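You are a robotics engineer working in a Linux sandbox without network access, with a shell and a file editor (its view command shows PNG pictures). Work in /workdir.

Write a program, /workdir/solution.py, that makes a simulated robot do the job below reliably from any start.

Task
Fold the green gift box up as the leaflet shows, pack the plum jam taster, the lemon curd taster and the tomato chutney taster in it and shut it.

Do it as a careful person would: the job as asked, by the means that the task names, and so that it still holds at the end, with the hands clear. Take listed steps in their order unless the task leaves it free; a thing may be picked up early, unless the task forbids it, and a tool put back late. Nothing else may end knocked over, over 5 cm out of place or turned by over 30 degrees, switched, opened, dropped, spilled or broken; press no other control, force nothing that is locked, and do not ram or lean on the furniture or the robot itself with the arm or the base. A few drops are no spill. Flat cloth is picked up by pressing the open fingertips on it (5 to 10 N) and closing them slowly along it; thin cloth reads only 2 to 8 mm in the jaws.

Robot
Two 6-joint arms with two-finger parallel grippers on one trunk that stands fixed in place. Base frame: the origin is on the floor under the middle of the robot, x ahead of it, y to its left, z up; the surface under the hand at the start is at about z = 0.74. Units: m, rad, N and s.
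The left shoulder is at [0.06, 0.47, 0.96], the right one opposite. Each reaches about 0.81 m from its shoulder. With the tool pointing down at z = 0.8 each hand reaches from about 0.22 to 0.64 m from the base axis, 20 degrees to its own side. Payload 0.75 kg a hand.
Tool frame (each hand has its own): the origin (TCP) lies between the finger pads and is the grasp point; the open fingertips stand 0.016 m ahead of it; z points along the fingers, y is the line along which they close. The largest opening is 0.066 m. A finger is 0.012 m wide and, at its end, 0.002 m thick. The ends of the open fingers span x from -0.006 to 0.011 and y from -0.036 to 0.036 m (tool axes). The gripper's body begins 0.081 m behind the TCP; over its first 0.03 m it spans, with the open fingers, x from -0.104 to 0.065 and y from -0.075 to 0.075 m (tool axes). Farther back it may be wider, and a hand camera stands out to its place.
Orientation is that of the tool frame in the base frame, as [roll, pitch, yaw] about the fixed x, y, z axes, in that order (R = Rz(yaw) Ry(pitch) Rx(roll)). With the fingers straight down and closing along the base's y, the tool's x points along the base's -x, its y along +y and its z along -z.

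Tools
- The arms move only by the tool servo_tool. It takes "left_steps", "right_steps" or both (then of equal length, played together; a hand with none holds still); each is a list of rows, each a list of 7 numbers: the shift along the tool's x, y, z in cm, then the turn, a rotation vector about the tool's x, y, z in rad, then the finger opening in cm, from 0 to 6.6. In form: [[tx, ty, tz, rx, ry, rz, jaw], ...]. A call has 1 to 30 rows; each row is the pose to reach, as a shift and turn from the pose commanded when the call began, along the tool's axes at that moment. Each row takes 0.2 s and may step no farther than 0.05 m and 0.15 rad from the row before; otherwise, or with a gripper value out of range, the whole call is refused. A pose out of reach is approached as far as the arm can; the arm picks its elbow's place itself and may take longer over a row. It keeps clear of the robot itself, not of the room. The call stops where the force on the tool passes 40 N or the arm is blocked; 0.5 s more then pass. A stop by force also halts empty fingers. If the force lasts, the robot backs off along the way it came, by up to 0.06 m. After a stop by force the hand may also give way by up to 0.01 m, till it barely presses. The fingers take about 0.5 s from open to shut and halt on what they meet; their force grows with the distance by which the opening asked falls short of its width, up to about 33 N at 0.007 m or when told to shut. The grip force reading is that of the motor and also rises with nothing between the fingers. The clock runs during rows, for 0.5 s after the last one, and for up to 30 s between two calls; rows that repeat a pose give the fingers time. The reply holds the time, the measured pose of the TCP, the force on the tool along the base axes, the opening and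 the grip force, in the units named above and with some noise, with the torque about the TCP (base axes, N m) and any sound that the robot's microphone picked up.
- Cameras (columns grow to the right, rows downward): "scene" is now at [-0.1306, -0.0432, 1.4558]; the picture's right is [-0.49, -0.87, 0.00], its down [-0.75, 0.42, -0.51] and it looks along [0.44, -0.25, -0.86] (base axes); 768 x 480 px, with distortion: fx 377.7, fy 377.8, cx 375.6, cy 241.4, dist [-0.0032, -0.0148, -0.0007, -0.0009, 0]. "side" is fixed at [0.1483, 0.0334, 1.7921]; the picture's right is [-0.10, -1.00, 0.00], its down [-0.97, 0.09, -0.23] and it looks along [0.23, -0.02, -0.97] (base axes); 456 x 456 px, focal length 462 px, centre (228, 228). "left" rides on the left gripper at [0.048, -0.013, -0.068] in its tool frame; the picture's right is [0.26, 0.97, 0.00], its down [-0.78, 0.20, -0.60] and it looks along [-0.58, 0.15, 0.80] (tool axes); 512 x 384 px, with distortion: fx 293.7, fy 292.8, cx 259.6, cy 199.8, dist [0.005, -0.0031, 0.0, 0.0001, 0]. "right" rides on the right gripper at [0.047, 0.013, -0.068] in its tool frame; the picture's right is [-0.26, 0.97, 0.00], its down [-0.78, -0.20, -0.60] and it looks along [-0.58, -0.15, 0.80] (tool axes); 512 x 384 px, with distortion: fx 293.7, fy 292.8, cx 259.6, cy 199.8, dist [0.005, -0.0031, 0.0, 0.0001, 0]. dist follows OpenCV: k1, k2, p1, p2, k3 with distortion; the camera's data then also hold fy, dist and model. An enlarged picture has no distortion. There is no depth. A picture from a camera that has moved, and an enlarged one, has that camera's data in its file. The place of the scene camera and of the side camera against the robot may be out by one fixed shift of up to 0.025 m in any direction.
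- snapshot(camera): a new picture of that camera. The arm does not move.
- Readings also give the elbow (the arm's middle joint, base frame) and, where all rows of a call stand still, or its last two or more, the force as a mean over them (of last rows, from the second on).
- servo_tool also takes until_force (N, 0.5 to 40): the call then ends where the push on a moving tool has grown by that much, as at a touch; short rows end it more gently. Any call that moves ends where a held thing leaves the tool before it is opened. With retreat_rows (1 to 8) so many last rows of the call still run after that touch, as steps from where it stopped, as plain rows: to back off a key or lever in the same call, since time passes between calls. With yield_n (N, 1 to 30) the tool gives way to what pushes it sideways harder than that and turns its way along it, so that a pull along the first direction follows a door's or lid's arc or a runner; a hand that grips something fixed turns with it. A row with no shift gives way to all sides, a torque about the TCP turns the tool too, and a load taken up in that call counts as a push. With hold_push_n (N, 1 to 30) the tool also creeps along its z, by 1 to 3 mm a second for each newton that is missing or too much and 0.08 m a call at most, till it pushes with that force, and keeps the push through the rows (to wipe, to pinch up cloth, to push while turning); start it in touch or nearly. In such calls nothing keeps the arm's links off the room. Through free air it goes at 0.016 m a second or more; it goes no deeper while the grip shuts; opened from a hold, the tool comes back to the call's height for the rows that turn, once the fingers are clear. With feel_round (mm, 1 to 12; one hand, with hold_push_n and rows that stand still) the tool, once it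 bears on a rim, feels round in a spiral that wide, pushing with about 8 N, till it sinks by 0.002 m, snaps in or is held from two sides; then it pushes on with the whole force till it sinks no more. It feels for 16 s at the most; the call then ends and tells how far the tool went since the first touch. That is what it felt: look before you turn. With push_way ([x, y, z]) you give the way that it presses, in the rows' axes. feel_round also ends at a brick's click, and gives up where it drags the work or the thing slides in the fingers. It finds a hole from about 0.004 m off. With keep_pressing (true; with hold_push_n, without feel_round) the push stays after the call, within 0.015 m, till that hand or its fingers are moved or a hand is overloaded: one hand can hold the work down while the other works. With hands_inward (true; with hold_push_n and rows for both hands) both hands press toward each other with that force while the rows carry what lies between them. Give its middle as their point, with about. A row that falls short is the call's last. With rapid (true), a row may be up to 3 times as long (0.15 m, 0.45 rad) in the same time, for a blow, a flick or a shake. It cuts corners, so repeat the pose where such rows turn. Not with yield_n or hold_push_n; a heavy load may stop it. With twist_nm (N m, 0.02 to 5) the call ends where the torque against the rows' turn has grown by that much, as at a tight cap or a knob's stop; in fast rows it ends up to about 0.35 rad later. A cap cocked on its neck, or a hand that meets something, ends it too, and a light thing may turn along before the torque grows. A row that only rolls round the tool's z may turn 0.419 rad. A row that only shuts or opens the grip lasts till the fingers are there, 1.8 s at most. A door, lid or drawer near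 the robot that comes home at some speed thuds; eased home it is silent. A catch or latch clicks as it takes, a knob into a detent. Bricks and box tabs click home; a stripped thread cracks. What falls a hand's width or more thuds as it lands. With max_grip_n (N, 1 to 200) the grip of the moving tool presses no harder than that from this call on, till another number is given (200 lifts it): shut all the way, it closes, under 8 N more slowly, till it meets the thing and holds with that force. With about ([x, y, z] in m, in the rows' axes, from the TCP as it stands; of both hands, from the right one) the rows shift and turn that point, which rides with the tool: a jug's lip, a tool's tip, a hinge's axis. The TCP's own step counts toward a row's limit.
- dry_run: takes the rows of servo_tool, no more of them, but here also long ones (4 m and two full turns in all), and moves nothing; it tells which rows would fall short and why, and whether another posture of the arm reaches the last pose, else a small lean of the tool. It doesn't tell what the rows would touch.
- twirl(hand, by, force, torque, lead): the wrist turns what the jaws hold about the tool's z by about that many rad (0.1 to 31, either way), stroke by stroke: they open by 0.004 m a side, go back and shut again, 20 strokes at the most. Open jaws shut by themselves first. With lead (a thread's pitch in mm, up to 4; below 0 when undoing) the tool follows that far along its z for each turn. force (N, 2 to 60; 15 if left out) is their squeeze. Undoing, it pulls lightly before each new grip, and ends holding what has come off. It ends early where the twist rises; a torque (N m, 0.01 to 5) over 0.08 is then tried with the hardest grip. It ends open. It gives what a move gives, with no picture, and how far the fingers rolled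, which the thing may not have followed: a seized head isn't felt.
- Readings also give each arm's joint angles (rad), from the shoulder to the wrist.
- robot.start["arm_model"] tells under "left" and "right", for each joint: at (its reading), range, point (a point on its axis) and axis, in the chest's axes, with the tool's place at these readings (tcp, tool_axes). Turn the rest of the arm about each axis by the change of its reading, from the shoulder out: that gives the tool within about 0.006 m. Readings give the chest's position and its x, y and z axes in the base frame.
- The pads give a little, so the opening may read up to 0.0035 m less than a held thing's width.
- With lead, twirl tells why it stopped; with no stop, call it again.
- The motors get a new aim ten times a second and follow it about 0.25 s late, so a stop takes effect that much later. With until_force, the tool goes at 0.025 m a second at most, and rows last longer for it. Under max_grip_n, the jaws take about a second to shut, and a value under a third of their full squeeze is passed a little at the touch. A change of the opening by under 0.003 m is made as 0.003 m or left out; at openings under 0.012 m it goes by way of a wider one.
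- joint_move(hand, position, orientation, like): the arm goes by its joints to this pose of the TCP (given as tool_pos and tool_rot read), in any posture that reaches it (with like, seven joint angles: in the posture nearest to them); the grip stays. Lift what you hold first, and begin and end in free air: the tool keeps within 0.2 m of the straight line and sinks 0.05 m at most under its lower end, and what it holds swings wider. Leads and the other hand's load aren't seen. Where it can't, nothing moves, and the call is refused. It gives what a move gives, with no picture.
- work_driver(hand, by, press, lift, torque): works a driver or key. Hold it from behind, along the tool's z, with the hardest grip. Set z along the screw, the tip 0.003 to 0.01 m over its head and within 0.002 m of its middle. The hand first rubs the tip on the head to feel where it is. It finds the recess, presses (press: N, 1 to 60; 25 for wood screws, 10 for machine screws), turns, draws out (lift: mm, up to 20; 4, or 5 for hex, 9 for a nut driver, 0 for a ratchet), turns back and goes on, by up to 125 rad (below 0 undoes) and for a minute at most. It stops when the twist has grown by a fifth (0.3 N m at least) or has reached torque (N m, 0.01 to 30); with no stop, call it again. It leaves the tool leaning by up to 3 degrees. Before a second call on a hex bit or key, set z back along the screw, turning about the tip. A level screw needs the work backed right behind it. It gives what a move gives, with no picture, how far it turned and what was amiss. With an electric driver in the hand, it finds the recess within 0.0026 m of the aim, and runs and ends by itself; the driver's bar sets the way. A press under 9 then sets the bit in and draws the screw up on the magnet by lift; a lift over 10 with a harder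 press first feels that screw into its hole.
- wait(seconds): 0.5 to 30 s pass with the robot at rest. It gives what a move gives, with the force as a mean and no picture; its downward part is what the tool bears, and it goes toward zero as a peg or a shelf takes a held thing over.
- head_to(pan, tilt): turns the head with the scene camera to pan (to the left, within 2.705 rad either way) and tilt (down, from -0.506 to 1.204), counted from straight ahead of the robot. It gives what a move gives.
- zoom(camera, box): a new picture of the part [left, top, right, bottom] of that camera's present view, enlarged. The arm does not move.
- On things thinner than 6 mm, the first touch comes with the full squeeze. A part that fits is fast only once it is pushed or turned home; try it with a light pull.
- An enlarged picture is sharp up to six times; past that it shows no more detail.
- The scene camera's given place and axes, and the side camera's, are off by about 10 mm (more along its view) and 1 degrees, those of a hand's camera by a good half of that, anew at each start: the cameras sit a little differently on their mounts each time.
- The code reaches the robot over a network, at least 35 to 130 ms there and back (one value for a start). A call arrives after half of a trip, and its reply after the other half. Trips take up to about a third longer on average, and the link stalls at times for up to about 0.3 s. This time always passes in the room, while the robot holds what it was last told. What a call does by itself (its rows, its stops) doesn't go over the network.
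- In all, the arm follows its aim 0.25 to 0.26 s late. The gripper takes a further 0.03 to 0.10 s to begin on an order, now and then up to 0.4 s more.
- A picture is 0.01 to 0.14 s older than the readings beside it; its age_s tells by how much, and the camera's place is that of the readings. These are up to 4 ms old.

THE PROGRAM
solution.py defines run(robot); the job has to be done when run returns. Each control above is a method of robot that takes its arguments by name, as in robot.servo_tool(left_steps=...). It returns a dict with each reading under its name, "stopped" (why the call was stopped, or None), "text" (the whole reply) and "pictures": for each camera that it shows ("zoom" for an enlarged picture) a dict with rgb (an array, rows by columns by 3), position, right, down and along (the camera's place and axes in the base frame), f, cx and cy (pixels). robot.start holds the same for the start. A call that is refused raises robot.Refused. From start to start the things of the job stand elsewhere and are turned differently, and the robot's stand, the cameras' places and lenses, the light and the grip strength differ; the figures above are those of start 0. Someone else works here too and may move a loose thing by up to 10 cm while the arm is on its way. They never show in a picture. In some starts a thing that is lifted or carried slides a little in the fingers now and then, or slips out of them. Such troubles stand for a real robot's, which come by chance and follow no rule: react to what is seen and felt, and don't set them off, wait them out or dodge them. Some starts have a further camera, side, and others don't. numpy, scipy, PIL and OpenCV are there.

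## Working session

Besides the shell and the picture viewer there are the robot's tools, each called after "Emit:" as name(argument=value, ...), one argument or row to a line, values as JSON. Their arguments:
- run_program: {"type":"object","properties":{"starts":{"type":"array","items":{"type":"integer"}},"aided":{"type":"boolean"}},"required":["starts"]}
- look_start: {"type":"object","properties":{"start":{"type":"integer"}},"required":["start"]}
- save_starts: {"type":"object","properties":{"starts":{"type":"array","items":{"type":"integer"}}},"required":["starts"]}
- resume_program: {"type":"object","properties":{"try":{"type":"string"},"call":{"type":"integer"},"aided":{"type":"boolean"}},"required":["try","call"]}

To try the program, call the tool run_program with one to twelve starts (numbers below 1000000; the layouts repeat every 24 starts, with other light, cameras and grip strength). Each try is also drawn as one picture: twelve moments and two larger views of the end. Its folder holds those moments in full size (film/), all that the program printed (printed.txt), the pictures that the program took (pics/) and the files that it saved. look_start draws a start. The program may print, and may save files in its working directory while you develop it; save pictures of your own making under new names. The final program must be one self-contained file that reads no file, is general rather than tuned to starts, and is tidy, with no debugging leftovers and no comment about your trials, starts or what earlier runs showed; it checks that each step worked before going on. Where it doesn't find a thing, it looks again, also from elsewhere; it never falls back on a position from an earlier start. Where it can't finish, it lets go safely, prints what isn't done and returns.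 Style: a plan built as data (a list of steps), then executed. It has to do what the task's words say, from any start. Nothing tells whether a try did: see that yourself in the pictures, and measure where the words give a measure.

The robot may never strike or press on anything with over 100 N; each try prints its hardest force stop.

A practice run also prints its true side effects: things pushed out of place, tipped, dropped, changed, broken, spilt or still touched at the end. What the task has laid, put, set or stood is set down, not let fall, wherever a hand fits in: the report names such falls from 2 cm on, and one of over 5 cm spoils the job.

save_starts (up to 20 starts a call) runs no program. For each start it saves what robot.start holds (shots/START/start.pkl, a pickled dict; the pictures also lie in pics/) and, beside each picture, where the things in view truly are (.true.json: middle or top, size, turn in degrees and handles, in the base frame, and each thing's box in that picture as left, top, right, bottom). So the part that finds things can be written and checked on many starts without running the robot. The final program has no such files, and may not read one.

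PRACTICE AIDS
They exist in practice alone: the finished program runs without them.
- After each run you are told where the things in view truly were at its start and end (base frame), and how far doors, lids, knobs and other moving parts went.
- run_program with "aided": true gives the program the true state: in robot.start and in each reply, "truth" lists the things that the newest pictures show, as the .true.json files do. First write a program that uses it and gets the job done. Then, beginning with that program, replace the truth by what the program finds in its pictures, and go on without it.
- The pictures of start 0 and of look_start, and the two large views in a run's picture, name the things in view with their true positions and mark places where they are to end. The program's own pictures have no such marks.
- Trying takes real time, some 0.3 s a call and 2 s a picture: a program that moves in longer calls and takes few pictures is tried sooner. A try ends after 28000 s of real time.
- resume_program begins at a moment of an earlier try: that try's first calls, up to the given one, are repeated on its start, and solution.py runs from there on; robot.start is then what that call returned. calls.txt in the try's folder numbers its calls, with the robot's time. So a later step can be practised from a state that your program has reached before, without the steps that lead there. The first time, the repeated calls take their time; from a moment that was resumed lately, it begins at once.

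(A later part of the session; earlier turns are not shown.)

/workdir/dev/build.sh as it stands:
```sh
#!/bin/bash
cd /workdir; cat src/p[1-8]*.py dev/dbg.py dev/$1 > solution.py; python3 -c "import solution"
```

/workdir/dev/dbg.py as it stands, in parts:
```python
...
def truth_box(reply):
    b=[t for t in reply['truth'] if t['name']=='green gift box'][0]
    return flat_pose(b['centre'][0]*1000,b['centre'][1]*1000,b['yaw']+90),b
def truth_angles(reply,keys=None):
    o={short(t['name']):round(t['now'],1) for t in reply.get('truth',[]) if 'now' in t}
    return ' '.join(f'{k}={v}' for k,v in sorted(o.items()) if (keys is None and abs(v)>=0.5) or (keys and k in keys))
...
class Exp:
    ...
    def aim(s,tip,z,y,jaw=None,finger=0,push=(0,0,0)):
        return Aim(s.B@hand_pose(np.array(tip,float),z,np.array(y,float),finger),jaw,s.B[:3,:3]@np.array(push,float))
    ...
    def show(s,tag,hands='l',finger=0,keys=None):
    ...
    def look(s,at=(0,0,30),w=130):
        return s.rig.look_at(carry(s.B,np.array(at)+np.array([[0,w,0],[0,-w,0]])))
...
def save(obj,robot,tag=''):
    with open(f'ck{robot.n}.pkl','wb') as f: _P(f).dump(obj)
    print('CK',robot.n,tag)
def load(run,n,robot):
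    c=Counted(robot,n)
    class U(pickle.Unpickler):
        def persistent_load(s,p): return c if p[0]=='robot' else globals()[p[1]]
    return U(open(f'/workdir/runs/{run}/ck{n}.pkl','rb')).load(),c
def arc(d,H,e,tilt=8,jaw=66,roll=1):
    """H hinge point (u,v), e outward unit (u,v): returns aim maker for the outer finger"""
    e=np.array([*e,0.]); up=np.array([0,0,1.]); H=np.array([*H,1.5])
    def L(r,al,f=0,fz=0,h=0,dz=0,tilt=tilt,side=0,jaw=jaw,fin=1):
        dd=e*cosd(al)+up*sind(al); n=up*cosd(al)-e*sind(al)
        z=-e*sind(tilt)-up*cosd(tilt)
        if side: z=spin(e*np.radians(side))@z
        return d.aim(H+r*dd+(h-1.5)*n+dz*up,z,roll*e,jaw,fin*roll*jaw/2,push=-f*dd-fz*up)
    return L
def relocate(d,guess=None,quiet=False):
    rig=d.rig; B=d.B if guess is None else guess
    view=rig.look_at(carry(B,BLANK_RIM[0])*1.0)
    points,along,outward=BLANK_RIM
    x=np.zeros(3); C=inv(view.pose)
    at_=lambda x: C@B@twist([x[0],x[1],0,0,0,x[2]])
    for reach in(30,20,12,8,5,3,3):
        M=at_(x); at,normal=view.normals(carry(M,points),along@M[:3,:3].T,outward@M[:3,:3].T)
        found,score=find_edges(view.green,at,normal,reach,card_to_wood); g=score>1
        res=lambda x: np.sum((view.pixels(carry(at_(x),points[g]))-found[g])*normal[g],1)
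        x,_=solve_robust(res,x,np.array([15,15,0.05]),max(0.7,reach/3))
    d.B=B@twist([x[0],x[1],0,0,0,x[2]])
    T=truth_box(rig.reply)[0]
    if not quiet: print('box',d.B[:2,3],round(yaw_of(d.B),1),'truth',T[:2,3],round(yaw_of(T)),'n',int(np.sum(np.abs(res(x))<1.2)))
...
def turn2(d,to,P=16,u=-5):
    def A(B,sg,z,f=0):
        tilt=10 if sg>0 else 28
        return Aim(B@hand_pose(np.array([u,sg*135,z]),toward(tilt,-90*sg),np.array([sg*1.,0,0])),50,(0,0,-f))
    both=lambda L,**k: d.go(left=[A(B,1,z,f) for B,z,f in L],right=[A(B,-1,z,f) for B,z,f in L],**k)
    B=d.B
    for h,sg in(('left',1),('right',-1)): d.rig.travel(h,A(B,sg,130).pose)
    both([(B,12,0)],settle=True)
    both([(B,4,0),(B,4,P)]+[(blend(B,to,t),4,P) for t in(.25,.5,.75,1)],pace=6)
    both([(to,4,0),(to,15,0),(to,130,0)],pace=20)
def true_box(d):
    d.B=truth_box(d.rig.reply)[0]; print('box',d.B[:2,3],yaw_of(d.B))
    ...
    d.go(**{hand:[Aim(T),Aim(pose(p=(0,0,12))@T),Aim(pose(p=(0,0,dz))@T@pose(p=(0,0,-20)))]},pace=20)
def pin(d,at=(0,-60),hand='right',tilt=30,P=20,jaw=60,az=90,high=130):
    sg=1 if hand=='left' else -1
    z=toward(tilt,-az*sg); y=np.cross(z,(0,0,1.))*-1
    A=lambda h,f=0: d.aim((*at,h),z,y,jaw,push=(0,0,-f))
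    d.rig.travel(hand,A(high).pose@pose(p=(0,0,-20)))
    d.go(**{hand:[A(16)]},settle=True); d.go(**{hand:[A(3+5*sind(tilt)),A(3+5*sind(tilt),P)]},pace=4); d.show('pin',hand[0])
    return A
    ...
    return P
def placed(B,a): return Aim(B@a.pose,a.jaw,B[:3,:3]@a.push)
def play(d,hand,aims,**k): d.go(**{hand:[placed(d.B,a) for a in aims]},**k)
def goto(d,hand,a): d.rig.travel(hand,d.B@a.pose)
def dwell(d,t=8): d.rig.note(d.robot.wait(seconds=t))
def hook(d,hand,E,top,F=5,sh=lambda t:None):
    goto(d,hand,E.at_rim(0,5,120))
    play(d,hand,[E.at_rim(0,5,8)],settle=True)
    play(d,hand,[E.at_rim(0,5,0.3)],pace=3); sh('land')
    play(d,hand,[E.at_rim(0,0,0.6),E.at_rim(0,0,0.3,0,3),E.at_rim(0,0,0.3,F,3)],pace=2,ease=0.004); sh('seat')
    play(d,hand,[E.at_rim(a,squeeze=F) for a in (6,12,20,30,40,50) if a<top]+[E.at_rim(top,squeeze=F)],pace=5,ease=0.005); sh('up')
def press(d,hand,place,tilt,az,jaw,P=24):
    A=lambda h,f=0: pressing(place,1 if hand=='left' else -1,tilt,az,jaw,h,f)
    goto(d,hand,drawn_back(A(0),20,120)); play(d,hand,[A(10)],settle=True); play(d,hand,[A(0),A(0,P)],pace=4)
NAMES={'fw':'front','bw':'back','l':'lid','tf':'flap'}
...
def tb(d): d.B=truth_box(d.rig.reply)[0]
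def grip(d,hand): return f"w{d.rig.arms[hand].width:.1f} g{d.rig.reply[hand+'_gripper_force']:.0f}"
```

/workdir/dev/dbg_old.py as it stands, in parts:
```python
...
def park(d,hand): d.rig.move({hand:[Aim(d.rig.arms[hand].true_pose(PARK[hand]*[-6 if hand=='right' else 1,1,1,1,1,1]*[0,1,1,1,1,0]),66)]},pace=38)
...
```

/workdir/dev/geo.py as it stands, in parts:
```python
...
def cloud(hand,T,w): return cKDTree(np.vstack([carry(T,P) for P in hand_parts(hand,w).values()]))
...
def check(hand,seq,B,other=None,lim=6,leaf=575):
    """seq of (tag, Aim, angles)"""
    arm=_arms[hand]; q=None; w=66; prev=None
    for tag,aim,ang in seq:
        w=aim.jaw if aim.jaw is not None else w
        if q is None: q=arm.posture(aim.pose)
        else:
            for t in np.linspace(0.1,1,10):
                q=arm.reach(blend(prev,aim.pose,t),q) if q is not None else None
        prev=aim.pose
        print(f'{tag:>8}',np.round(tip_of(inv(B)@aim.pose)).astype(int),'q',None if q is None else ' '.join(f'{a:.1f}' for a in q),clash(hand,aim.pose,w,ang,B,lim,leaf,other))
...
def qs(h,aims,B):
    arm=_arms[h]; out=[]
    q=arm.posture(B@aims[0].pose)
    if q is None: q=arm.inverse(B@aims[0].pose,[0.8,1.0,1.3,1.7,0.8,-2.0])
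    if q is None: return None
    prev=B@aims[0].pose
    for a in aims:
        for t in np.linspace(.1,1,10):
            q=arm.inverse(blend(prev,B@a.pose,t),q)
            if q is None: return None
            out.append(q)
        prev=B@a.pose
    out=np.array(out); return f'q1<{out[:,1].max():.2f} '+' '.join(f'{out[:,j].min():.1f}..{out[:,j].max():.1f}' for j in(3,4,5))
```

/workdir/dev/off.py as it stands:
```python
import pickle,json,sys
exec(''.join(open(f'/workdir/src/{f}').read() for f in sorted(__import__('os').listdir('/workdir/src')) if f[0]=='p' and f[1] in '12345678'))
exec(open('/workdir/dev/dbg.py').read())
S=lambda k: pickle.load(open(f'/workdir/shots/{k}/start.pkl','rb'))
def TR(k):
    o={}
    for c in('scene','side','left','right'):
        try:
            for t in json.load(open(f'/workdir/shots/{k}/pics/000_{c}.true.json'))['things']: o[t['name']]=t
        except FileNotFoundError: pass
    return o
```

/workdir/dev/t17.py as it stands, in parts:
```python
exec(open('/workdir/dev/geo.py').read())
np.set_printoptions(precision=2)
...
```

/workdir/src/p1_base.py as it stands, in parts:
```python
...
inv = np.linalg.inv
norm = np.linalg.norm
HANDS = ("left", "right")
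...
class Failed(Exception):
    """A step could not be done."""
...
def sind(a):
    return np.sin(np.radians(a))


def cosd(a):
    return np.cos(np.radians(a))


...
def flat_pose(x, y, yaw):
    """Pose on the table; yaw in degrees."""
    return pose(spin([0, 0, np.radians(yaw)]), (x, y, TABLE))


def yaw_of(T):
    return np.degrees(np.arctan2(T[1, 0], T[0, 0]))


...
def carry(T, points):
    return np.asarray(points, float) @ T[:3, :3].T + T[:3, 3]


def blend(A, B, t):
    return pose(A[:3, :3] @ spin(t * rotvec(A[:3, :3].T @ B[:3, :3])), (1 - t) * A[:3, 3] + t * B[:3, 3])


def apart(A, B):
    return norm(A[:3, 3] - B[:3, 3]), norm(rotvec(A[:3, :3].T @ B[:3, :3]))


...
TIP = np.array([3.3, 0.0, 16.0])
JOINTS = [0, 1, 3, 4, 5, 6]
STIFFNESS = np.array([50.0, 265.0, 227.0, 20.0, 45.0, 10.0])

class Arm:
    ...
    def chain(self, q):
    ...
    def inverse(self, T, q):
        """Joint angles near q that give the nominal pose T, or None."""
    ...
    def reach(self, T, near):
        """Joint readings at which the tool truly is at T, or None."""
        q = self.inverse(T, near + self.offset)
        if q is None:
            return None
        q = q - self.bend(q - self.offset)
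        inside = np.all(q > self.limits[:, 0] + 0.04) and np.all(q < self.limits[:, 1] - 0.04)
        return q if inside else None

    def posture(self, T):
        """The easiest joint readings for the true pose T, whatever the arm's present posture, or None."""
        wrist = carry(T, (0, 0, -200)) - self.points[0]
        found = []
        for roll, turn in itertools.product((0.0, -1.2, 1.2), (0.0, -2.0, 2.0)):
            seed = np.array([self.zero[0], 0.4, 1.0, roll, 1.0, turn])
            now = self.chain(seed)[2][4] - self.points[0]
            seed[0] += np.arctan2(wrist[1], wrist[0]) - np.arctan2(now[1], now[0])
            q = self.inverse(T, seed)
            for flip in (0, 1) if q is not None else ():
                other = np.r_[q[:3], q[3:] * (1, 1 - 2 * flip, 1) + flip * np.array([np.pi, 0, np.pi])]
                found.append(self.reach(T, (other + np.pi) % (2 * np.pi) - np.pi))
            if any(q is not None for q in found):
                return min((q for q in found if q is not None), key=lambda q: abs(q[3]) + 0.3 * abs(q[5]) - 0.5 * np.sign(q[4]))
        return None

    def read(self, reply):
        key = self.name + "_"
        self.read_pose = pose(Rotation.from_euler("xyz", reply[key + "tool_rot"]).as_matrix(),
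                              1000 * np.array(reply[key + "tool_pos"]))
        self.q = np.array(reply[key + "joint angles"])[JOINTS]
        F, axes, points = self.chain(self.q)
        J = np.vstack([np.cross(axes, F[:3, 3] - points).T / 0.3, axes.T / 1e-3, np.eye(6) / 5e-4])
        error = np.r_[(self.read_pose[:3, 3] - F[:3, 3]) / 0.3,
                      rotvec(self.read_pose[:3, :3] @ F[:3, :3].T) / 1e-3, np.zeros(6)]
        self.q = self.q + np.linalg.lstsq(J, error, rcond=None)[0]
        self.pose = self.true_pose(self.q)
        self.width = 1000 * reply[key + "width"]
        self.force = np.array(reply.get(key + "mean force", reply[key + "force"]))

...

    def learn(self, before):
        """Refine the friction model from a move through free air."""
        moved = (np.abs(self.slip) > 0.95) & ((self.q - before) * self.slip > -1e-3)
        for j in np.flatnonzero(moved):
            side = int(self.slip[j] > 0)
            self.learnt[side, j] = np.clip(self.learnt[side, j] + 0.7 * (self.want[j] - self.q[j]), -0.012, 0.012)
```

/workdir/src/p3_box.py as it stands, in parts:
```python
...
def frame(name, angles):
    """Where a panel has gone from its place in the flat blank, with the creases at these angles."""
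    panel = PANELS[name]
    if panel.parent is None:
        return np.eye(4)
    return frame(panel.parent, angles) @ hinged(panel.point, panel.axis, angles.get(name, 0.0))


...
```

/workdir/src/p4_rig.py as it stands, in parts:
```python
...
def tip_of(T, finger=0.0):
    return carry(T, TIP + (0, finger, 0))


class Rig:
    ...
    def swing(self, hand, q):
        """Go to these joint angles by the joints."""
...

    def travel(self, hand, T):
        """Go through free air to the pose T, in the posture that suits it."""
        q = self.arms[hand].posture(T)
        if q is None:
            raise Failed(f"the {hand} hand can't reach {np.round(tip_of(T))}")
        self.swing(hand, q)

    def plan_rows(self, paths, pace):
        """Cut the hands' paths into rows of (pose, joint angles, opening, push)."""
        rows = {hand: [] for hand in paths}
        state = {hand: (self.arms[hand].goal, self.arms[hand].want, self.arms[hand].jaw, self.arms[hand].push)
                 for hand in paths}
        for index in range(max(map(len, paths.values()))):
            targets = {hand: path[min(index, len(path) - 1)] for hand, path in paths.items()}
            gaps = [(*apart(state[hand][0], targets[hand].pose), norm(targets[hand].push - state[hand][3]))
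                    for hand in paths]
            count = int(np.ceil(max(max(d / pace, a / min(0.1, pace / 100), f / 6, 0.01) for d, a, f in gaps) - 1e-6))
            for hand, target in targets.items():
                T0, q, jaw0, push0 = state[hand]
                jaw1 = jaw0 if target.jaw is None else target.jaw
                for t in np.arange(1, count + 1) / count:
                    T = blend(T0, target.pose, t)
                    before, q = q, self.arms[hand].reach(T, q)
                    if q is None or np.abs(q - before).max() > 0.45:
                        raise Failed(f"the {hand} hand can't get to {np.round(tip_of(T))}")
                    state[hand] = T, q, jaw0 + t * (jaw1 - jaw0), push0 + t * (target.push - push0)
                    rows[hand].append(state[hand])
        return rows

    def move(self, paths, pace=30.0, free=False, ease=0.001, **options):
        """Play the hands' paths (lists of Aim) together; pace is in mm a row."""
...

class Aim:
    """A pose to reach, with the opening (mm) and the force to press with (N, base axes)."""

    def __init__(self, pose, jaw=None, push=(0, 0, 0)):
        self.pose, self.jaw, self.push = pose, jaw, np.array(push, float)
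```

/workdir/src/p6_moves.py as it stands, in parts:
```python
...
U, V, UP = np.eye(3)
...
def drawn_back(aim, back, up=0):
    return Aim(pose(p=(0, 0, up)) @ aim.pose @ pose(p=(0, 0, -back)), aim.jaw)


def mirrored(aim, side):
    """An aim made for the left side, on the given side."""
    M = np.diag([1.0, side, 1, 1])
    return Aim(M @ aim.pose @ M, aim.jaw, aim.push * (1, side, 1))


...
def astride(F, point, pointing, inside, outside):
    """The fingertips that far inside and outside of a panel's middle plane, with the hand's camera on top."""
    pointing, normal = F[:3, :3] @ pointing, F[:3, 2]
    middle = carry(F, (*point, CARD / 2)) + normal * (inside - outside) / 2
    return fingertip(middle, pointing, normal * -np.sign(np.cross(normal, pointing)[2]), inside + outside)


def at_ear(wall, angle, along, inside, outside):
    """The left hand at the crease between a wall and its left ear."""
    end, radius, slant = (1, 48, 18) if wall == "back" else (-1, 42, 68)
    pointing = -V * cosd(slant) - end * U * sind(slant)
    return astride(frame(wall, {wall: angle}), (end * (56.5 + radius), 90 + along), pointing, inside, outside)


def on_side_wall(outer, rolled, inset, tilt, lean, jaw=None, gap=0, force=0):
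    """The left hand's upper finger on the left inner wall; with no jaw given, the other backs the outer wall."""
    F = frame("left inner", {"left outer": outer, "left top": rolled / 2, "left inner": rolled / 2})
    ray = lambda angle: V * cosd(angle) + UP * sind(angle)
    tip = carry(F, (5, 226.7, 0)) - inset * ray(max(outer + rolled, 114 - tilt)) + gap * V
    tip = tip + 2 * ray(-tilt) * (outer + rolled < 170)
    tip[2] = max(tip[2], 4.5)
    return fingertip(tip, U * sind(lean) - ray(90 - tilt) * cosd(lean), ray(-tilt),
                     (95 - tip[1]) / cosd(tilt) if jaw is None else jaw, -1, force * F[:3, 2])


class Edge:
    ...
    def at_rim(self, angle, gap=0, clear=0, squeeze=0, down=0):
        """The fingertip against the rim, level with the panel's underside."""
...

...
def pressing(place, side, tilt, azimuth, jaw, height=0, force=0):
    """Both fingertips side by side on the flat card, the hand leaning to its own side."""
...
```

```bash
cd /workdir && python3 - <<'EOF'
s=open('src/p1_base.py').read()
a=s.index('    def posture(self, T):'); b=s.index('    def read(self, reply):')
s=s[:a]+'''    def postures(self, T):
        """Both sets of joint angles, wrist flipped or not, that give the pose T."""
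        wrist = carry(T, (0, 0, -200)) - self.points[0]
        for roll, turn in itertools.product((0.0, -1.2, 1.2), (0.0, -2.0, 2.0)):
            seed = np.array([self.zero[0], 0.4, 1.0, roll, 1.0, turn])
            now = self.chain(seed)[2][4] - self.points[0]
            seed[0] += np.arctan2(wrist[1], wrist[0]) - np.arctan2(now[1], now[0])
            q = self.inverse(T, seed)
            if q is not None and 0 < q[2] < np.pi:
                flipped = q * (1, 1, 1, 1, -1, 1) + (0, 0, 0, np.pi, 0, np.pi)
                return [(angles + np.pi) % (2 * np.pi) - np.pi for angles in (q, flipped)]
        return []

    def posture(self, path):
        """Joint readings at the path's first pose from which all of it is easiest, or None."""
        best = (-np.inf, None)
        for q in self.postures(path[0]):
            track = [self.reach(path[0], q)]
            for A, B in zip(path, path[1:]):
                for t in np.linspace(0, 1, 2 + int(apart(A, B)[1] / 0.08))[1:]:
                    track.append(None if track[-1] is None else self.reach(blend(A, B, t), track[-1]))
            if track[-1] is not None:
                room = min((track - self.limits[:, 0]).min(), (self.limits[:, 1] - track).min(), 0.3)
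                score = room - 0.01 * np.abs(track[0] - self.q).sum()
                best = max(best, (score, track[0]), key=lambda option: option[0])
        return best[1]

'''+s[b:]
s=s.replace("self.limits[:, 0] + 0.04) and np.all(q < self.limits[:, 1] - 0.04)","self.limits[:, 0] + 0.02) and np.all(q < self.limits[:, 1] - 0.02)")
s=s.replace("STIFFNESS = np.array(","PARKED = np.array([-0.1, -0.35, 1.9, 0.0, 1.55, -0.1])\nSTIFFNESS = np.array(")
open('src/p1_base.py','w').write(s)
s=open('src/p4_rig.py').read()
a=s.index('    def travel(self, hand, T):'); b=s.index('    def plan_rows')
s=s[:a]+'''    def park(self, hand, wrist=None):
        """Draw the arm back and up; there the wrist is free to turn."""
        q = self.arms[hand].q
        if np.abs(q[:3] - PARKED[:3]).max() > 0.1:
            self.swing(hand, np.r_[PARKED[:3], q[3:]])
        if wrist is not None:
            self.swing(hand, np.r_[PARKED[:3], wrist])

    def travel(self, hand, path):
        """Go through free air to the first of these poses, in the posture that suits them all."""
        arm = self.arms[hand]
        q = arm.posture(path)
        if q is None:
            raise Failed(f"the {hand} hand can't reach {np.round(tip_of(path[-1]))}")
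        if np.abs(q - arm.q).max() > 0.7:
            self.park(hand, q[3:])
        self.swing(hand, q)

'''+s[b:]
open('src/p4_rig.py','w').write(s)
s=open('dev/dbg.py').read()
s=s.replace("d.rig.travel(h,A(B,sg,130).pose)","d.rig.travel(h,[A(B,sg,130).pose,A(B,sg,4).pose,A(to,sg,4).pose,A(to,sg,130).pose])")
s=s.replace("def goto(d,hand,a): d.rig.travel(hand,d.B@a.pose)","def goto(d,hand,*aims): d.rig.travel(hand,[d.B@a.pose for a in aims])")
s=s.replace("goto(d,hand,E.at_rim(0,5,120))","goto(d,hand,E.at_rim(0,5,120),E.at_rim(0),E.at_rim(top))")
s=s.replace("goto(d,hand,drawn_back(A(0),20,120));","goto(d,hand,drawn_back(A(0),20,120),A(0));")
a=s.index('def pin(d'); b=s.index('def placed')
s=s[:a]+s[b:]
a=s.index('def arc(d'); b=s.index('def relocate')
s=s[:a]+s[b:]
s+='''SG={'left':1,'right':-1}
def sided(hand,L): return [mirrored(a,SG[hand]) for a in L]
'''
open('dev/dbg.py','w').write(s)
s=open('dev/geo.py').read()
s=s.replace("q=arm.posture(aim.pose)","q=arm.posture([a.pose for _,a,_ in seq[[x[0] for x in seq].index(tag):]])")
open('dev/geo.py','w').write(s)
EOF
cat > dev/t18.py <<'EOF'
exec(open('/workdir/dev/geo.py').read())
B=flat_pose(325,230,-15)
pinA=placed(B,pressing((-10,30),1,25,60,60))
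A0={'back':46,'front':76}
check('left',[('pin',pinA,A0),('pin88',pinA,{**A0,'back':88})],B); O=cloud('left',pinA.pose,60)
R=lambda a: placed(B,mirrored(a,-1))
a=46
EB=[((a,70,-22,28),46,0),((a,20,-22,28),46,0),((a+4,14,-6,12),52,25),((a+8,14,24,12),54,62),((a+10,2,28,14),54,88),((a+12,-19,26,10),54,125),((a+14,-19,11.5,1.5),60,149),((a+14,-19,44,6),56,100),((a+8,70,44,12),48,88)]
check('right',[(str(i),R(at_ear('back',*s)),{**A0,'back':w,'right back ear':e}) for i,(s,w,e) in enumerate(EB)],B,O)
EF=[((76,70,-30,36),76,0),((76,25,-30,36),76,0),((78,25,-6,12),80,25),((80,22,22,8),80,48),((82,4,30,7),80,85),((85,-19,28,4),82,125),((85,-19,11.5,1.5),85,149),((85,-19,44,6),82,100)]
check('right',[(str(i),R(at_ear('front',*s)),{**A0,'right back ear':88,'front':w,'right front ear':e}) for i,(s,w,e) in enumerate(EF)],B,O)
A1={**A0,'right back ear':88,'right front ear':88}
I=[(0,20,14,42,0,20),(0,20,14,42,0),(35,28,14,45,10),(75,45,16,45,55),(90,62,18,45),(90,80,20,35),(90,100,20,30)]
check('right',[(str(i),R(on_side_wall(*s[:4],0,*s[4:])),{**A1,'right outer':s[0],'right top':s[1]/2,'right inner':s[1]/2}) for i,s in enumerate(I)],B,O)
EOF
python3 dev/t18.py
```

```text
     pin [-10  30   5] q 0.5 0.4 2.4 -1.8 -0.3 1.0 t+:floor0 f-:front-1 t-:floor0 b-:front-1 cube:front-0,lfe-1
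   pin88 [-10  30   5] q 0.5 0.4 2.4 -1.8 -0.3 1.0 t+:floor0 f-:front-1 t-:floor0 b-:front-1 cube:front-0,lfe-1
       0 [ 108 -160   19] q 0.8 1.0 1.6 -1.0 -1.0 1.2 f-:table-1 b-:table-3 rail:table-20 body:table-9 cube:table-3
       1 [ 108 -110   19] q 0.8 1.1 1.3 -1.0 -0.9 1.4 f+:rbe6 f-:table-1 b-:table-3 rail:table-20 body:table-9 cube:table-3
       2 [  94 -104   32] q 0.9 1.1 1.4 -0.9 -0.8 1.3 rail:table-1
       3 [  80 -104   44] q 0.9 1.0 1.4 -0.9 -0.8 1.2 f+:rbe2 t+:rbe-1
       4 [ 78 -92  45] q 0.9 1.0 1.4 -0.9 -0.8 1.2 f+:rbe4 t+:rbe-1
       5 [ 75 -71  46] q 0.9 1.1 1.3 -0.9 -0.7 1.2 f+:rbe4 t+:rbe-1 f-:back5,lid6,rw6 d405:rw3
       6 [ 76 -71  46] q 0.9 1.1 1.3 -0.9 -0.7 1.2 f+:rbe2 t+:rbe-1 f-:back1,lid3,rbe2,rw2 t-:back-0 b-:rw5 d405:rw3
       7 [ 64 -71  53] q 1.0 1.0 1.3 -0.9 -0.7 1.1 f+:rbe-1 f-:back1,lid2,rbe3,rw2 b-:rw3
       8 [  72 -160   50] q 0.9 0.9 1.7 -0.8 -0.9 1.1 
       0 [ -99 -160   34] q 1.5 0.8 1.3 -0.4 0.7 0.4 f+:slab-28 b+:slab-20 f-:slab-2 b-:slab-4 rail:slab-1 cube:slab-11
       1 [ -99 -115   34] q 1.4 1.0 1.0 -0.4 0.9 0.3 f+:slab-23 b+:slab-20 b-:slab4 rail:slab-1 cube:slab-11
       2 [ -74 -115   41] q 1.4 0.9 1.0 -0.3 0.8 0.2 f+:slab-2 b+:slab-4 cube:slab-3
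       3 [ -57 -112   44] q 1.3 0.9 1.0 -0.2 0.8 0.1 f+:slab6 b+:slab2 f-:rfe-1 t-:rfe-1
       4 [-51 -94  45] q 1.3 1.0 0.9 -0.2 0.9 0.1 f+:front4,rfe6 f-:rfe-1 t-:rfe-1
       5 [-48 -71  44] q 1.3 1.2 0.5 -0.1 1.1 -0.0 f+:front0,rfe2 t+:front0 f-:rfe-1 t-:rfe-1
       6 [-55 -71  44] q 1.3 1.2 0.5 -0.1 1.1 0.0 f+:front1,rfe2 t+:front-0 f-:rfe-1 t-:rfe-1
       7 [-41 -71  45] q 1.3 1.2 0.5 -0.1 1.1 -0.0 f+:front2,rfe5 f-:rfe-1
       0 [   5 -241    8] q 1.1 0.6 2.0 2.5 0.3 -1.1 
       1 [   5 -221    8] q 1.1 0.7 1.9 2.4 0.2 -1.0 f+:ri1
       2 [   5 -180   80] q 1.1 0.6 1.8 1.5 0.1 -0.1 f+:ri0
       3 [   5 -109   91] q 1.1 0.7 1.4 0.5 0.2 0.9 t+:ri-0
       4 [  5 -74  72] q 1.1 0.8 1.2 0.4 0.3 1.1 t+:ri-1 t-:ro0
       5 [  5 -72  64] q 1.2 0.9 1.0 0.2 0.6 1.3 t+:ri0 f-:ro5 t-:ro0
       6 [  5 -71  51] q 1.2 1.0 0.9 0.1 0.7 1.4 t+:ri0 f-:ro5 t-:ro0
```

```bash
cd /workdir && python3 - <<'EOF'
s=open('src/p6_moves.py').read()
a=s.index('def at_ear'); b=s.index('def on_side_wall')
s=s[:a]+'''def at_ear(wall, angle, along, inside, outside):
    """The left hand at the crease between a wall and its left ear."""
    end, radius, slant, lean = (1, 48, 19, 5) if wall == "back" else (-1, 42, 58, 0)
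    pointing = -V * cosd(slant) - end * U * sind(slant) - UP * sind(lean)
    return astride(frame(wall, {wall: angle}), (end * (56.5 + radius), 90 + along), pointing, inside, outside)


'''+s[b:]
open('src/p6_moves.py','w').write(s)
EOF
cat > dev/t18.py <<'EOF'
exec(open('/workdir/dev/geo.py').read())
B=flat_pose(330,225,-13)
pinA=placed(B,pressing((-5,30),1,25,90,40))
A0={'back':46,'front':76}
check('left',[('pin',pinA,A0),('pin88',pinA,{**A0,'back':88})],B); O=cloud('left',pinA.pose,40)
R=lambda a: placed(B,mirrored(a,-1))
EB=[((46,70,54,12),46,0),((46,26,54,12),46,0),((50,20,76,-10),52,30),((54,10,90,-24),54,68),((54,-8,92,-26),50,108),((54,58,92,-26),46,52),((52,58,22,18),46,52),((54,14,22,18),52,60),((56,2,27,14),54,86),((58,-19,26,10),54,125),((60,-19,11.5,1.5),60,149),((60,-19,44,8),52,100),((54,70,44,14),48,88)]
check('right',[(str(i),R(at_ear('back',*s)),{**A0,'back':w,'right back ear':e}) for i,(s,w,e) in enumerate(EB)],B,O,lim=4)
EF=[((76,70,54,12),76,0),((76,26,54,12),76,0),((78,20,76,-10),80,30),((80,10,90,-24),80,68),((80,-8,92,-26),78,108),((80,58,92,-26),76,52),((78,58,22,14),76,52),((80,14,22,14),80,60),((82,2,27,12),80,86),((84,-19,26,8),80,125),((85,-19,11.5,1.5),85,149),((85,-19,44,8),80,100),((82,70,44,10),78,88)]
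check('right',[(str(i),R(at_ear('front',*s)),{**A0,'right back ear':88,'front':w,'right front ear':e}) for i,(s,w,e) in enumerate(EF)],B,O,lim=4)
print(qs('right',[mirrored(at_ear('back',*s[0]),-1) for s in EB],B),qs('right',[mirrored(at_ear('front',*s[0]),-1) for s in EF],B))
EOF
sed -i 's/q=arm.posture(B@aims\[0\].pose)/q=arm.posture([B@a.pose for a in aims])/' dev/geo.py; python3 dev/t18.py
```

```text
     pin [-5 30  5] q 0.4 0.4 2.2 -2.3 -0.6 1.0 t+:floor0 t-:floor0
   pin88 [-5 30  5] q 0.4 0.4 2.2 -2.3 -0.6 1.0 t+:floor0 t-:floor0 rail:lid-0,lw2
       0 [  75 -160   51] q 0.8 0.9 1.7 -0.9 -0.9 1.3 
       1 [  75 -116   51] q 0.9 1.0 1.5 -1.0 -0.8 1.4 
       2 [  54 -110   66] q 0.9 0.9 1.5 -0.9 -0.7 1.3 
       3 [  39 -100   74] q 1.0 0.9 1.5 -0.8 -0.7 1.2 t-:rbe-0
       4 [ 37 -82  75] q 1.0 0.9 1.4 -0.9 -0.6 1.2 
       5 [  37 -148   75] q 0.9 0.8 1.8 -0.8 -0.8 1.1 
       6 [  84 -148   41] q 0.8 0.9 1.6 -0.9 -0.8 1.2 
       7 [  83 -104   42] q 0.9 1.0 1.4 -1.0 -0.7 1.2 f+:rbe-1 t+:rbe-1
       8 [ 78 -92  45] q 0.9 1.0 1.4 -0.9 -0.7 1.2 f+:rbe1 t+:rbe-1
       9 [ 75 -71  46] q 0.9 1.0 1.3 -1.0 -0.6 1.3 f+:rbe3 t+:rbe-1 f-:back4,rw2 b-:rw1
      10 [ 76 -71  46] q 0.9 1.0 1.3 -0.9 -0.6 1.2 f+:rbe2 t+:rbe-1 f-:back-0,lid2,rbe0,rw0 t-:back-0 b-:rw-1 d405:rw2
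      11 [ 65 -71  52] q 1.0 1.0 1.3 -0.9 -0.6 1.2 f+:rbe1 f-:back-1,lid2,rbe-1,rw-1 t-:back-1 b-:rw-0
      12 [  73 -160   49] q 0.8 0.9 1.7 -0.9 -0.8 1.1 
       0 [ -46 -160   47] q 1.3 0.7 1.6 -0.6 0.4 0.4 f+:slab-5 b+:slab-9
       1 [ -46 -116   47] q 1.3 0.8 1.3 -0.4 0.5 0.2 b+:slab-2
       2 [ -23 -110   52] q 1.3 0.8 1.3 -0.3 0.5 0.1 f+:rfe1 t+:rfe-1
       3 [  -8 -100   53] q 1.2 0.8 1.2 -0.2 0.5 -0.1 f+:rfe-1 t+:rfe-1
       4 [ -6 -82  53] q 1.2 0.9 1.1 -0.1 0.6 -0.1 f+:rfe-1 t+:rfe-1
       5 [  -6 -148   53] q 1.2 0.7 1.5 -0.2 0.4 -0.0 
       6 [ -61 -148   43] q 1.3 0.7 1.5 -0.5 0.4 0.3 f+:slab-2 b+:slab-7 rail:slab3 cube:slab3
       7 [ -60 -104   44] q 1.3 0.8 1.3 -0.3 0.5 0.1 b+:slab4 f-:rfe-1 t-:rfe-1
       8 [-55 -92  44] q 1.3 0.9 1.2 -0.2 0.5 0.0 f-:rfe-1 t-:rfe-1
       9 [-52 -71  44] q 1.3 1.0 1.0 -0.1 0.6 -0.0 f+:front4 f-:rfe-1 t-:rfe-1
      10 [-55 -71  44] q 1.3 1.0 1.0 -0.1 0.6 -0.0 f+:front1,rfe2 t+:front-0 f-:rfe-1 t-:rfe-1
      11 [-42 -71  45] q 1.3 1.0 1.0 -0.0 0.6 -0.1 f+:front3 f-:rfe-1
      12 [ -46 -160   45] q 1.3 0.7 1.6 -0.2 0.3 0.1 b+:slab0
q1<1.03 -1.0..-0.8 -0.9..-0.6 1.1..1.4 q1<0.96 -0.6..-0.0 0.3..0.6 -0.1..0.4
```

```bash
cd /workdir && cat >> dev/dbg.py <<'EOF'
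EARS={'back':[(46,70,54,12),(46,26,54,12),(50,20,76,-10),(54,10,90,-24),(54,-8,92,-26),(54,58,92,-26),(52,58,22,18),(54,14,22,18),(56,2,27,14),(58,-19,26,10),(60,-19,11.5,1.5),(60,-19,44,8),(54,70,44,14)],
 'front':[(76,66,54,12),(76,26,54,12),(78,20,76,-10),(80,10,90,-24),(80,-8,92,-26),(80,58,92,-26),(78,58,22,14),(80,14,22,14),(82,2,27,12),(84,-19,26,8),(85,-19,11.5,1.5),(85,-19,44,8),(82,60,44,10)]}
def ear(d,hand,wall,each=True):
    K=(wall[0]+'w',hand[0]+wall[0]+'e','l',hand[0]+'lw')
    P=sided(hand,[at_ear(wall,*s) for s in EARS[wall]]); top=drawn_back(P[0],10,110)
    goto(d,hand,top,*P); play(d,hand,[P[0]],settle=True)
    for i,a in enumerate(P[1:],1):
        play(d,hand,[a],pace=7,settle=i==6)
        if i==10: dwell(d)
        if each or i in(4,10,12): d.show(f'{i} {grip(d,hand)}',hand[0],0,K)
        if i==10: d.look((0,SG[hand]*80,50),110)
    play(d,hand,[drawn_back(P[-1],10,110)])
EOF
cat > dev/e29.py <<'EOF'
def run(robot):
    d,robot=load('039_start0',145,robot)
    tb(d); turn2(d,flat_pose(345,225,-13)); true_box(d)
    press(d,'left',(-5,30),25,90,40); d.show('pin','l'); save(d,robot,'pinned')
    ear(d,'right','back'); save(d,robot,'rbe')
    ear(d,'right','front'); save(d,robot,'rfe'); d.look((0,0,50),200)
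EOF
dev/build.sh e29.py
```

```text
(no output)
```

Emit:
resume_program(
  try="039_start0",
  call=145,
  aided=true,
)

```text
start 0: the program ran to its end; ended at 373 s after 66 calls; force stops 0; side effects: gift is still touched; picture: runs/040_start0/film.png
truly, at the start (base frame, m): green gift box middle [0.322, 0.047, 0.741], turned -105.0 degrees; plum jam taster middle [0.404, -0.336, 0.764], turned 13.0 degrees; green gift box inside top [0.326, 0.046, 0.743], turned -105.0 degrees; lemon curd taster middle [0.39, -0.274, 0.764], turned 13.0 degrees; tomato chutney taster middle [0.376, -0.213, 0.764], turned 13.0 degrees; green gift box back wall middle [0.408, 0.024, 0.741], turned to -0.0 degrees (shut 90.0, open 0.0); green gift box right back ear middle [0.377, -0.087, 0.741], turned to 0.0 degrees (shut 90.0, open 0.0); green gift box right outer wall middle [0.29, -0.075, 0.741], turned to -0.0 degrees (shut 90.0, open 0.0); taster tray middle [0.39, -0.274, 0.746], turned 13.0 degrees; green gift box right wall top middle [0.281, -0.11, 0.741], turned to 0.0 degrees (shut 90.0, open 0.0); green gift box front wall middle [0.236, 0.069, 0.741], turned to 0.0 degrees (shut 90.0, open 0.0); green gift box lid middle [0.493, 0.002, 0.741], turned to -0.0 degrees (shut 90.0, open 0.0); green gift box right front ear middle [0.208, -0.042, 0.741], turned to -0.0 degrees (shut 90.0, open 0.0); green gift box right lid wing middle [0.466, -0.1, 0.741], turned to 0.0 degrees (shut 90.0, open 0.0); green gift box right inner wall middle [0.272, -0.144, 0.741], turned to 0.0 degrees (shut 90.0, open 0.0); green gift box left back ear middle [0.436, 0.136, 0.741], turned to 0.0 degrees (shut 90.0, open 0.0)
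truly, at the end (base frame, m): green gift box middle [0.357, 0.223, 0.741], turned -96.0 degrees; plum jam taster middle [0.404, -0.336, 0.764], turned 13.0 degrees; green gift box inside top [0.361, 0.223, 0.743], turned -96.0 degrees; lemon curd taster middle [0.39, -0.274, 0.764], turned 13.0 degrees; tomato chutney taster middle [0.376, -0.213, 0.764], turned 13.0 degrees; green gift box front wall middle [0.294, 0.23, 0.773], turned to 76.4 degrees (shut 90.0, open 0.0); green gift box back wall middle [0.436, 0.215, 0.765], turned to 46.0 degrees (shut 90.0, open 0.0); green gift box left outer wall middle [0.371, 0.349, 0.741], turned to 0.0 degrees (shut 90.0, open 0.0); green gift box left front ear middle [0.306, 0.344, 0.772], turned to 0.0 degrees (shut 90.0, open 0.0); green gift box left back ear middle [0.448, 0.329, 0.763], turned to -3.5 degrees (shut 90.0, open 0.0); green gift box left wall top middle [0.375, 0.384, 0.742], turned to 0.3 degrees (shut 90.0, open 0.0); green gift box right front ear middle [0.282, 0.116, 0.772], turned to 0.5 degrees (shut 90.0, open 0.0); green gift box right outer wall middle [0.344, 0.098, 0.742], turned to 0.0 degrees (shut 90.0, open 0.0); green gift box lid middle [0.497, 0.208, 0.827], turned to -0.8 degrees (shut 90.0, open 0.0); green gift box left inner wall middle [0.379, 0.419, 0.742], turned to -0.0 degrees (shut 90.0, open 0.0); green gift box right back ear middle [0.422, 0.101, 0.764], turned to 1.3 degrees (shut 90.0, open 0.0)
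truly, parts that move: green gift box back wall turns from 90 (shut) to 0 (open) degrees: -0 at the start, -0 to 92.1 on the way, 46 at the end; green gift box right back ear turns from 90 (shut) to 0 (open) degrees: 0 at the start, 0 to 11.4 on the way, 1.3 at the end; green gift box right outer wall turns from 90 (shut) to 0 (open) degrees: -0 at the start, -0.1 to 2.1 on the way, 0 at the end; green gift box right wall top turns from 90 (shut) to 0 (open) degrees: 0 at the start, 0 to 1.6 on the way, 0.8 at the end; green gift box front wall turns from 90 (shut) to 0 (open) degrees: 0 at the start, 0 to 130.3 on the way, 76.4 at the end; green gift box lid turns from 90 (shut) to 0 (open) degrees: -0 at the start, -0.8 to 0.1 on the way, -0.8 at the end; green gift box right front ear turns from 90 (shut) to 0 (open) degrees: -0 at the start, -5.7 to 8.5 on the way, 0.5 at the end; green gift box right lid wing turns from 90 (shut) to 0 (open) degrees: 0 at the start, -0.8 to 2.4 on the way, 1.4 at the end
l[  54 -110   66] at[  60.  -114.4   64. ] F[ 4  5 -4] | box [0 0 1] 0 0 bw=52.4 rbe=6.1 rlw=-0.8
3 w66.0 g0 r goal[  39 -100   74] at[  50.6 -106.7   69.7] F[ 4  3 -4] | box [0 0 1] 0 0 bw=63.8 rbe=11.4 rlw=-0.8
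4 w66.0 g0 r goal[ 37 -82  75] at[ 51.6 -89.3  73.4] F[-1 -6  2] | box [0 0 1] 0 0 bw=69.1 l=-0.0 rbe=4.1 rlw=-0.8
5 w66.0 g0 r goal[  37 -148   75] at[  37.4 -149.5   77.4] F[ 2  4 -3] | box [0 0 1] 0 0 bw=44.9 rbe=-0.0 rlw=-0.8
6 w40.0 g0 r goal[  84 -148   41] at[  84.  -148.    40.4] F[-1 -2  1] | box [0 0 1] 0 0 bw=44.9 rbe=-0.0 rlw=-0.8
7 w40.0 g0 r goal[  83 -104   42] at[  83.5 -103.8   43.8] F[-3 -4  3] | box [0 0 1] 0 0 bw=44.9 rbe=-0.0 rlw=-0.8
8 w40.0 g0 r goal[ 78 -92  45] at[ 77.5 -93.2  45.7] F[-2 -4  2] | box [0 0 1] 0 0 bw=45.1 l=0.1 rbe=0.4 rlw=-0.8
9 w37.0 g0 r goal[ 75 -71  46] at[ 78.5 -75.1  43.8] F[-4 -8  2] | box [1 1 1] 0 0 bw=46.8 l=-0.2 rbe=0.6 rlw=-0.5
10 w13.2 g0 r goal[ 76 -71  46] at[ 78.3 -73.8  47.2] F[ 3  3 -4] | box [1 1 1] 0 0 bw=60.3 l=-0.5 rbe=0.6 rlw=-0.4
11 w52.5 g0 r goal[ 65 -71  52] at[ 67.7 -72.9  54.5] F[ 3  6 -4] | box [1 1 1] 0 0 bw=54.7 l=-0.5 rbe=0.6 rlw=2.4
12 w58.5 g0 r goal[  73 -160   49] at[  73.8 -160.5   51.5] F[ 3  3 -2] | box [1 1 1] 0 0 bw=46.4 rbe=1.4 rlw=1.4
CK 185 rbe
1 w66.0 g0 r goal[ -46 -116   47] at[ -45.2 -116.2   46. ] F[-1 -4  1] | box [1 1 1] 0 0 fw=72.2 rfe=-1.4
2 w66.0 g0 r goal[ -23 -110   52] at[ -25.6 -110.4   48.5] F[-2 -6  1] | box [1 1 1] 0 0 fw=85.5 rfe=5.2
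3 w66.0 g0 r goal[  -8 -100   53] at[-21.6 -98.5  48.1] F[ -5 -10   2] | box [1 1 1] 0 0 fw=91.8 rfe=8.5
4 w66.0 g0 r goal[ -6 -82  53] at[-19.  -80.6  49.5] F[-4 -9  0] | box [3 2 1] 2 0 fw=92.4 rfe=1.4
5 w66.0 g0 r goal[  -6 -148   53] at[  -4.5 -148.8   54.2] F[ 1  7 -3] | box [3 2 1] 2 0 fw=76.6 rfe=0.5
6 w35.5 g0 r goal[ -61 -148   43] at[ -60.9 -148.3   44.6] F[1 1 1] | box [3 2 1] 2 0 fw=76.4 rfe=0.5
7 w35.5 g0 r goal[ -60 -104   44] at[ -59.3 -105.    42.1] F[ 0 -6  0] | box [3 2 1] 2 0 fw=76.4 rfe=0.5
8 w38.5 g0 r goal[-55 -92  44] at[-53.7 -93.8  43.5] F[-2 -5  2] | box [3 2 1] 2 0 fw=76.4 rfe=0.5
9 w35.5 g0 r goal[-52 -71  44] at[-50.6 -72.9  42.8] F[-2 -6  1] | box [3 2 1] 2 0 fw=76.4 rfe=0.5
10 w12.7 g0 r goal[-55 -71  44] at[-53.  -70.8  42.3] F[-1 -2  1] | box [3 2 1] 2 0 fw=81.2 rfe=0.5
11 w52.0 g0 r goal[-42 -71  45] at[-39.6 -71.9  43.5] F[-1 -7  2] | box [3 2 1] 2 0 fw=76.4 rfe=0.5
12 w55.0 g0 r goal[ -46 -150   45] at[ -44.6 -150.8   44.7] F[ 1  5 -2] | box [3 2 1] 2 0 fw=76.4 rfe=0.5
CK 210 rfe
```

```bash
cd /workdir && python3 - <<'EOF'
s=open('src/p1_base.py').read()
s=s.replace('''    def learn(self, before):''','''    def stiffness(self):
        """Force on the fingertips for each mm that they give way."""
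        T, axes, points = self.chain(self.q)
        levers = np.cross(axes, carry(T, TIP) - points)
        return 1000 * inv(levers.T @ (levers / STIFFNESS[:, None]))

    def learn(self, before):''')
open('src/p1_base.py','w').write(s)
s=open('src/p4_rig.py').read()
s=s.replace("f / 6, 0.01)","f / 4, 0.01)")
s=s.replace('''

class Aim:''','''
    def follow(self, paths, pace, limit, ways=1, tolerance=2.0):
        """Play paths against a load: where a hand trails, it adds up to limit (N) till it has caught up."""
        loads = {hand: np.zeros(3) for hand in paths}
        for aims in zip(*paths.values()):
            for _ in range(4):
                self.move({hand: [Aim(aim.pose, aim.jaw, aim.push + loads[hand])]
                           for hand, aim in zip(paths, aims)}, pace)
                misses = {hand: ways * self.miss(hand) for hand in paths}
                for hand, miss in misses.items():
                    load = loads[hand] - 0.8 * self.arms[hand].stiffness() @ miss
                    loads[hand] = load * min(1, limit / norm(load))
                if max(map(norm, misses.values())) < tolerance:
                    break


class Aim:''')
open('src/p4_rig.py','w').write(s)
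s=open('dev/dbg.py').read()
a=s.index("EARS={")
s=s[:a]+'''def firm(d,hand,aims,pace=7,limit=6,**k): d.rig.follow({hand:[placed(d.B,a) for a in aims]},pace,limit,**k)
_show=Exp.show
def note(d,hand,tag,K=None,finger=0):
    a=d.rig.arms[hand]; T,b=truth_box(d.rig.reply); R=d.B[:3,:3].T
    print(tag,f"w{a.width:.0f}",np.round(tip_of(inv(d.B)@a.goal,finger)).astype(int),'miss',R@d.rig.miss(hand),'push',R@a.push,'box',np.round(carry(inv(d.B),np.array(b['centre'])*1000)).astype(int),round(yaw_of(T)-yaw_of(d.B)),b['tilt'],truth_angles(d.rig.reply,K))
def ear(d,hand,wall,each=True):
    K=(wall[0]+'w',hand[0]+wall[0]+'e','l',hand[0]+'lw')
    a=48 if wall=='back' else 77
    A=lambda *L: sided(hand,[at_ear(wall,a+s[0],*s[1:]) for s in L])
    n=lambda t: note(d,hand,t,K)
    first=A((0,66,54,12),(0,36,54,12)); bend=A((0,32,76,-10),(0,24,89,-23),(0,10,97,-31),(0,-10,97,-31))
    again=A((0,58,97,-31),(2,58,24,16)); over=A((2,20,24,16),(3,2,28,14),(5,-19,26,10),(8,-19,11.5,1.5)); out=A((8,-19,44,8),(4,62,44,12))
    top=drawn_back(first[0],10,110)
    goto(d,hand,top,*first,*bend,*again,*over,*out); play(d,hand,first[:1],settle=True); play(d,hand,first[1:],pace=10)
    firm(d,hand,bend); n('bent'); dwell(d,2)
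    play(d,hand,again,pace=15,settle=True); n('again')
    firm(d,hand,over); n('over'); dwell(d); n('dwelt'); d.look((0,SG[hand]*80,50),110)
    play(d,hand,out+[drawn_back(out[-1],10,110)],pace=12); n('out')
'''
s=s.replace("both([(B,4,0),(B,4,P)]+[(blend(B,to,t),4,P) for t in(.25,.5,.75,1)],pace=6)","both([(B,4,0),(B,4,P)],pace=6)\n    d.rig.follow({h:[A(blend(B,to,t),SG[h],4,P) for t in(.25,.5,.75,1)] for h in HANDS},6,14,np.array([1,1,0]))")
open('dev/dbg.py','w').write(s)
EOF
cat > dev/e30.py <<'EOF'
def run(robot):
    d,robot=load('039_start0',145,robot)
    tb(d); turn2(d,flat_pose(345,225,-13)); true_box(d)
    press(d,'left',(-5,30),25,90,40); save(d,robot,'pinned')
    ear(d,'right','back'); save(d,robot,'rbe')
    ear(d,'right','front'); save(d,robot,'rfe'); d.look((0,0,50),200)
EOF
dev/build.sh e30.py
```

```text
(no output)
```

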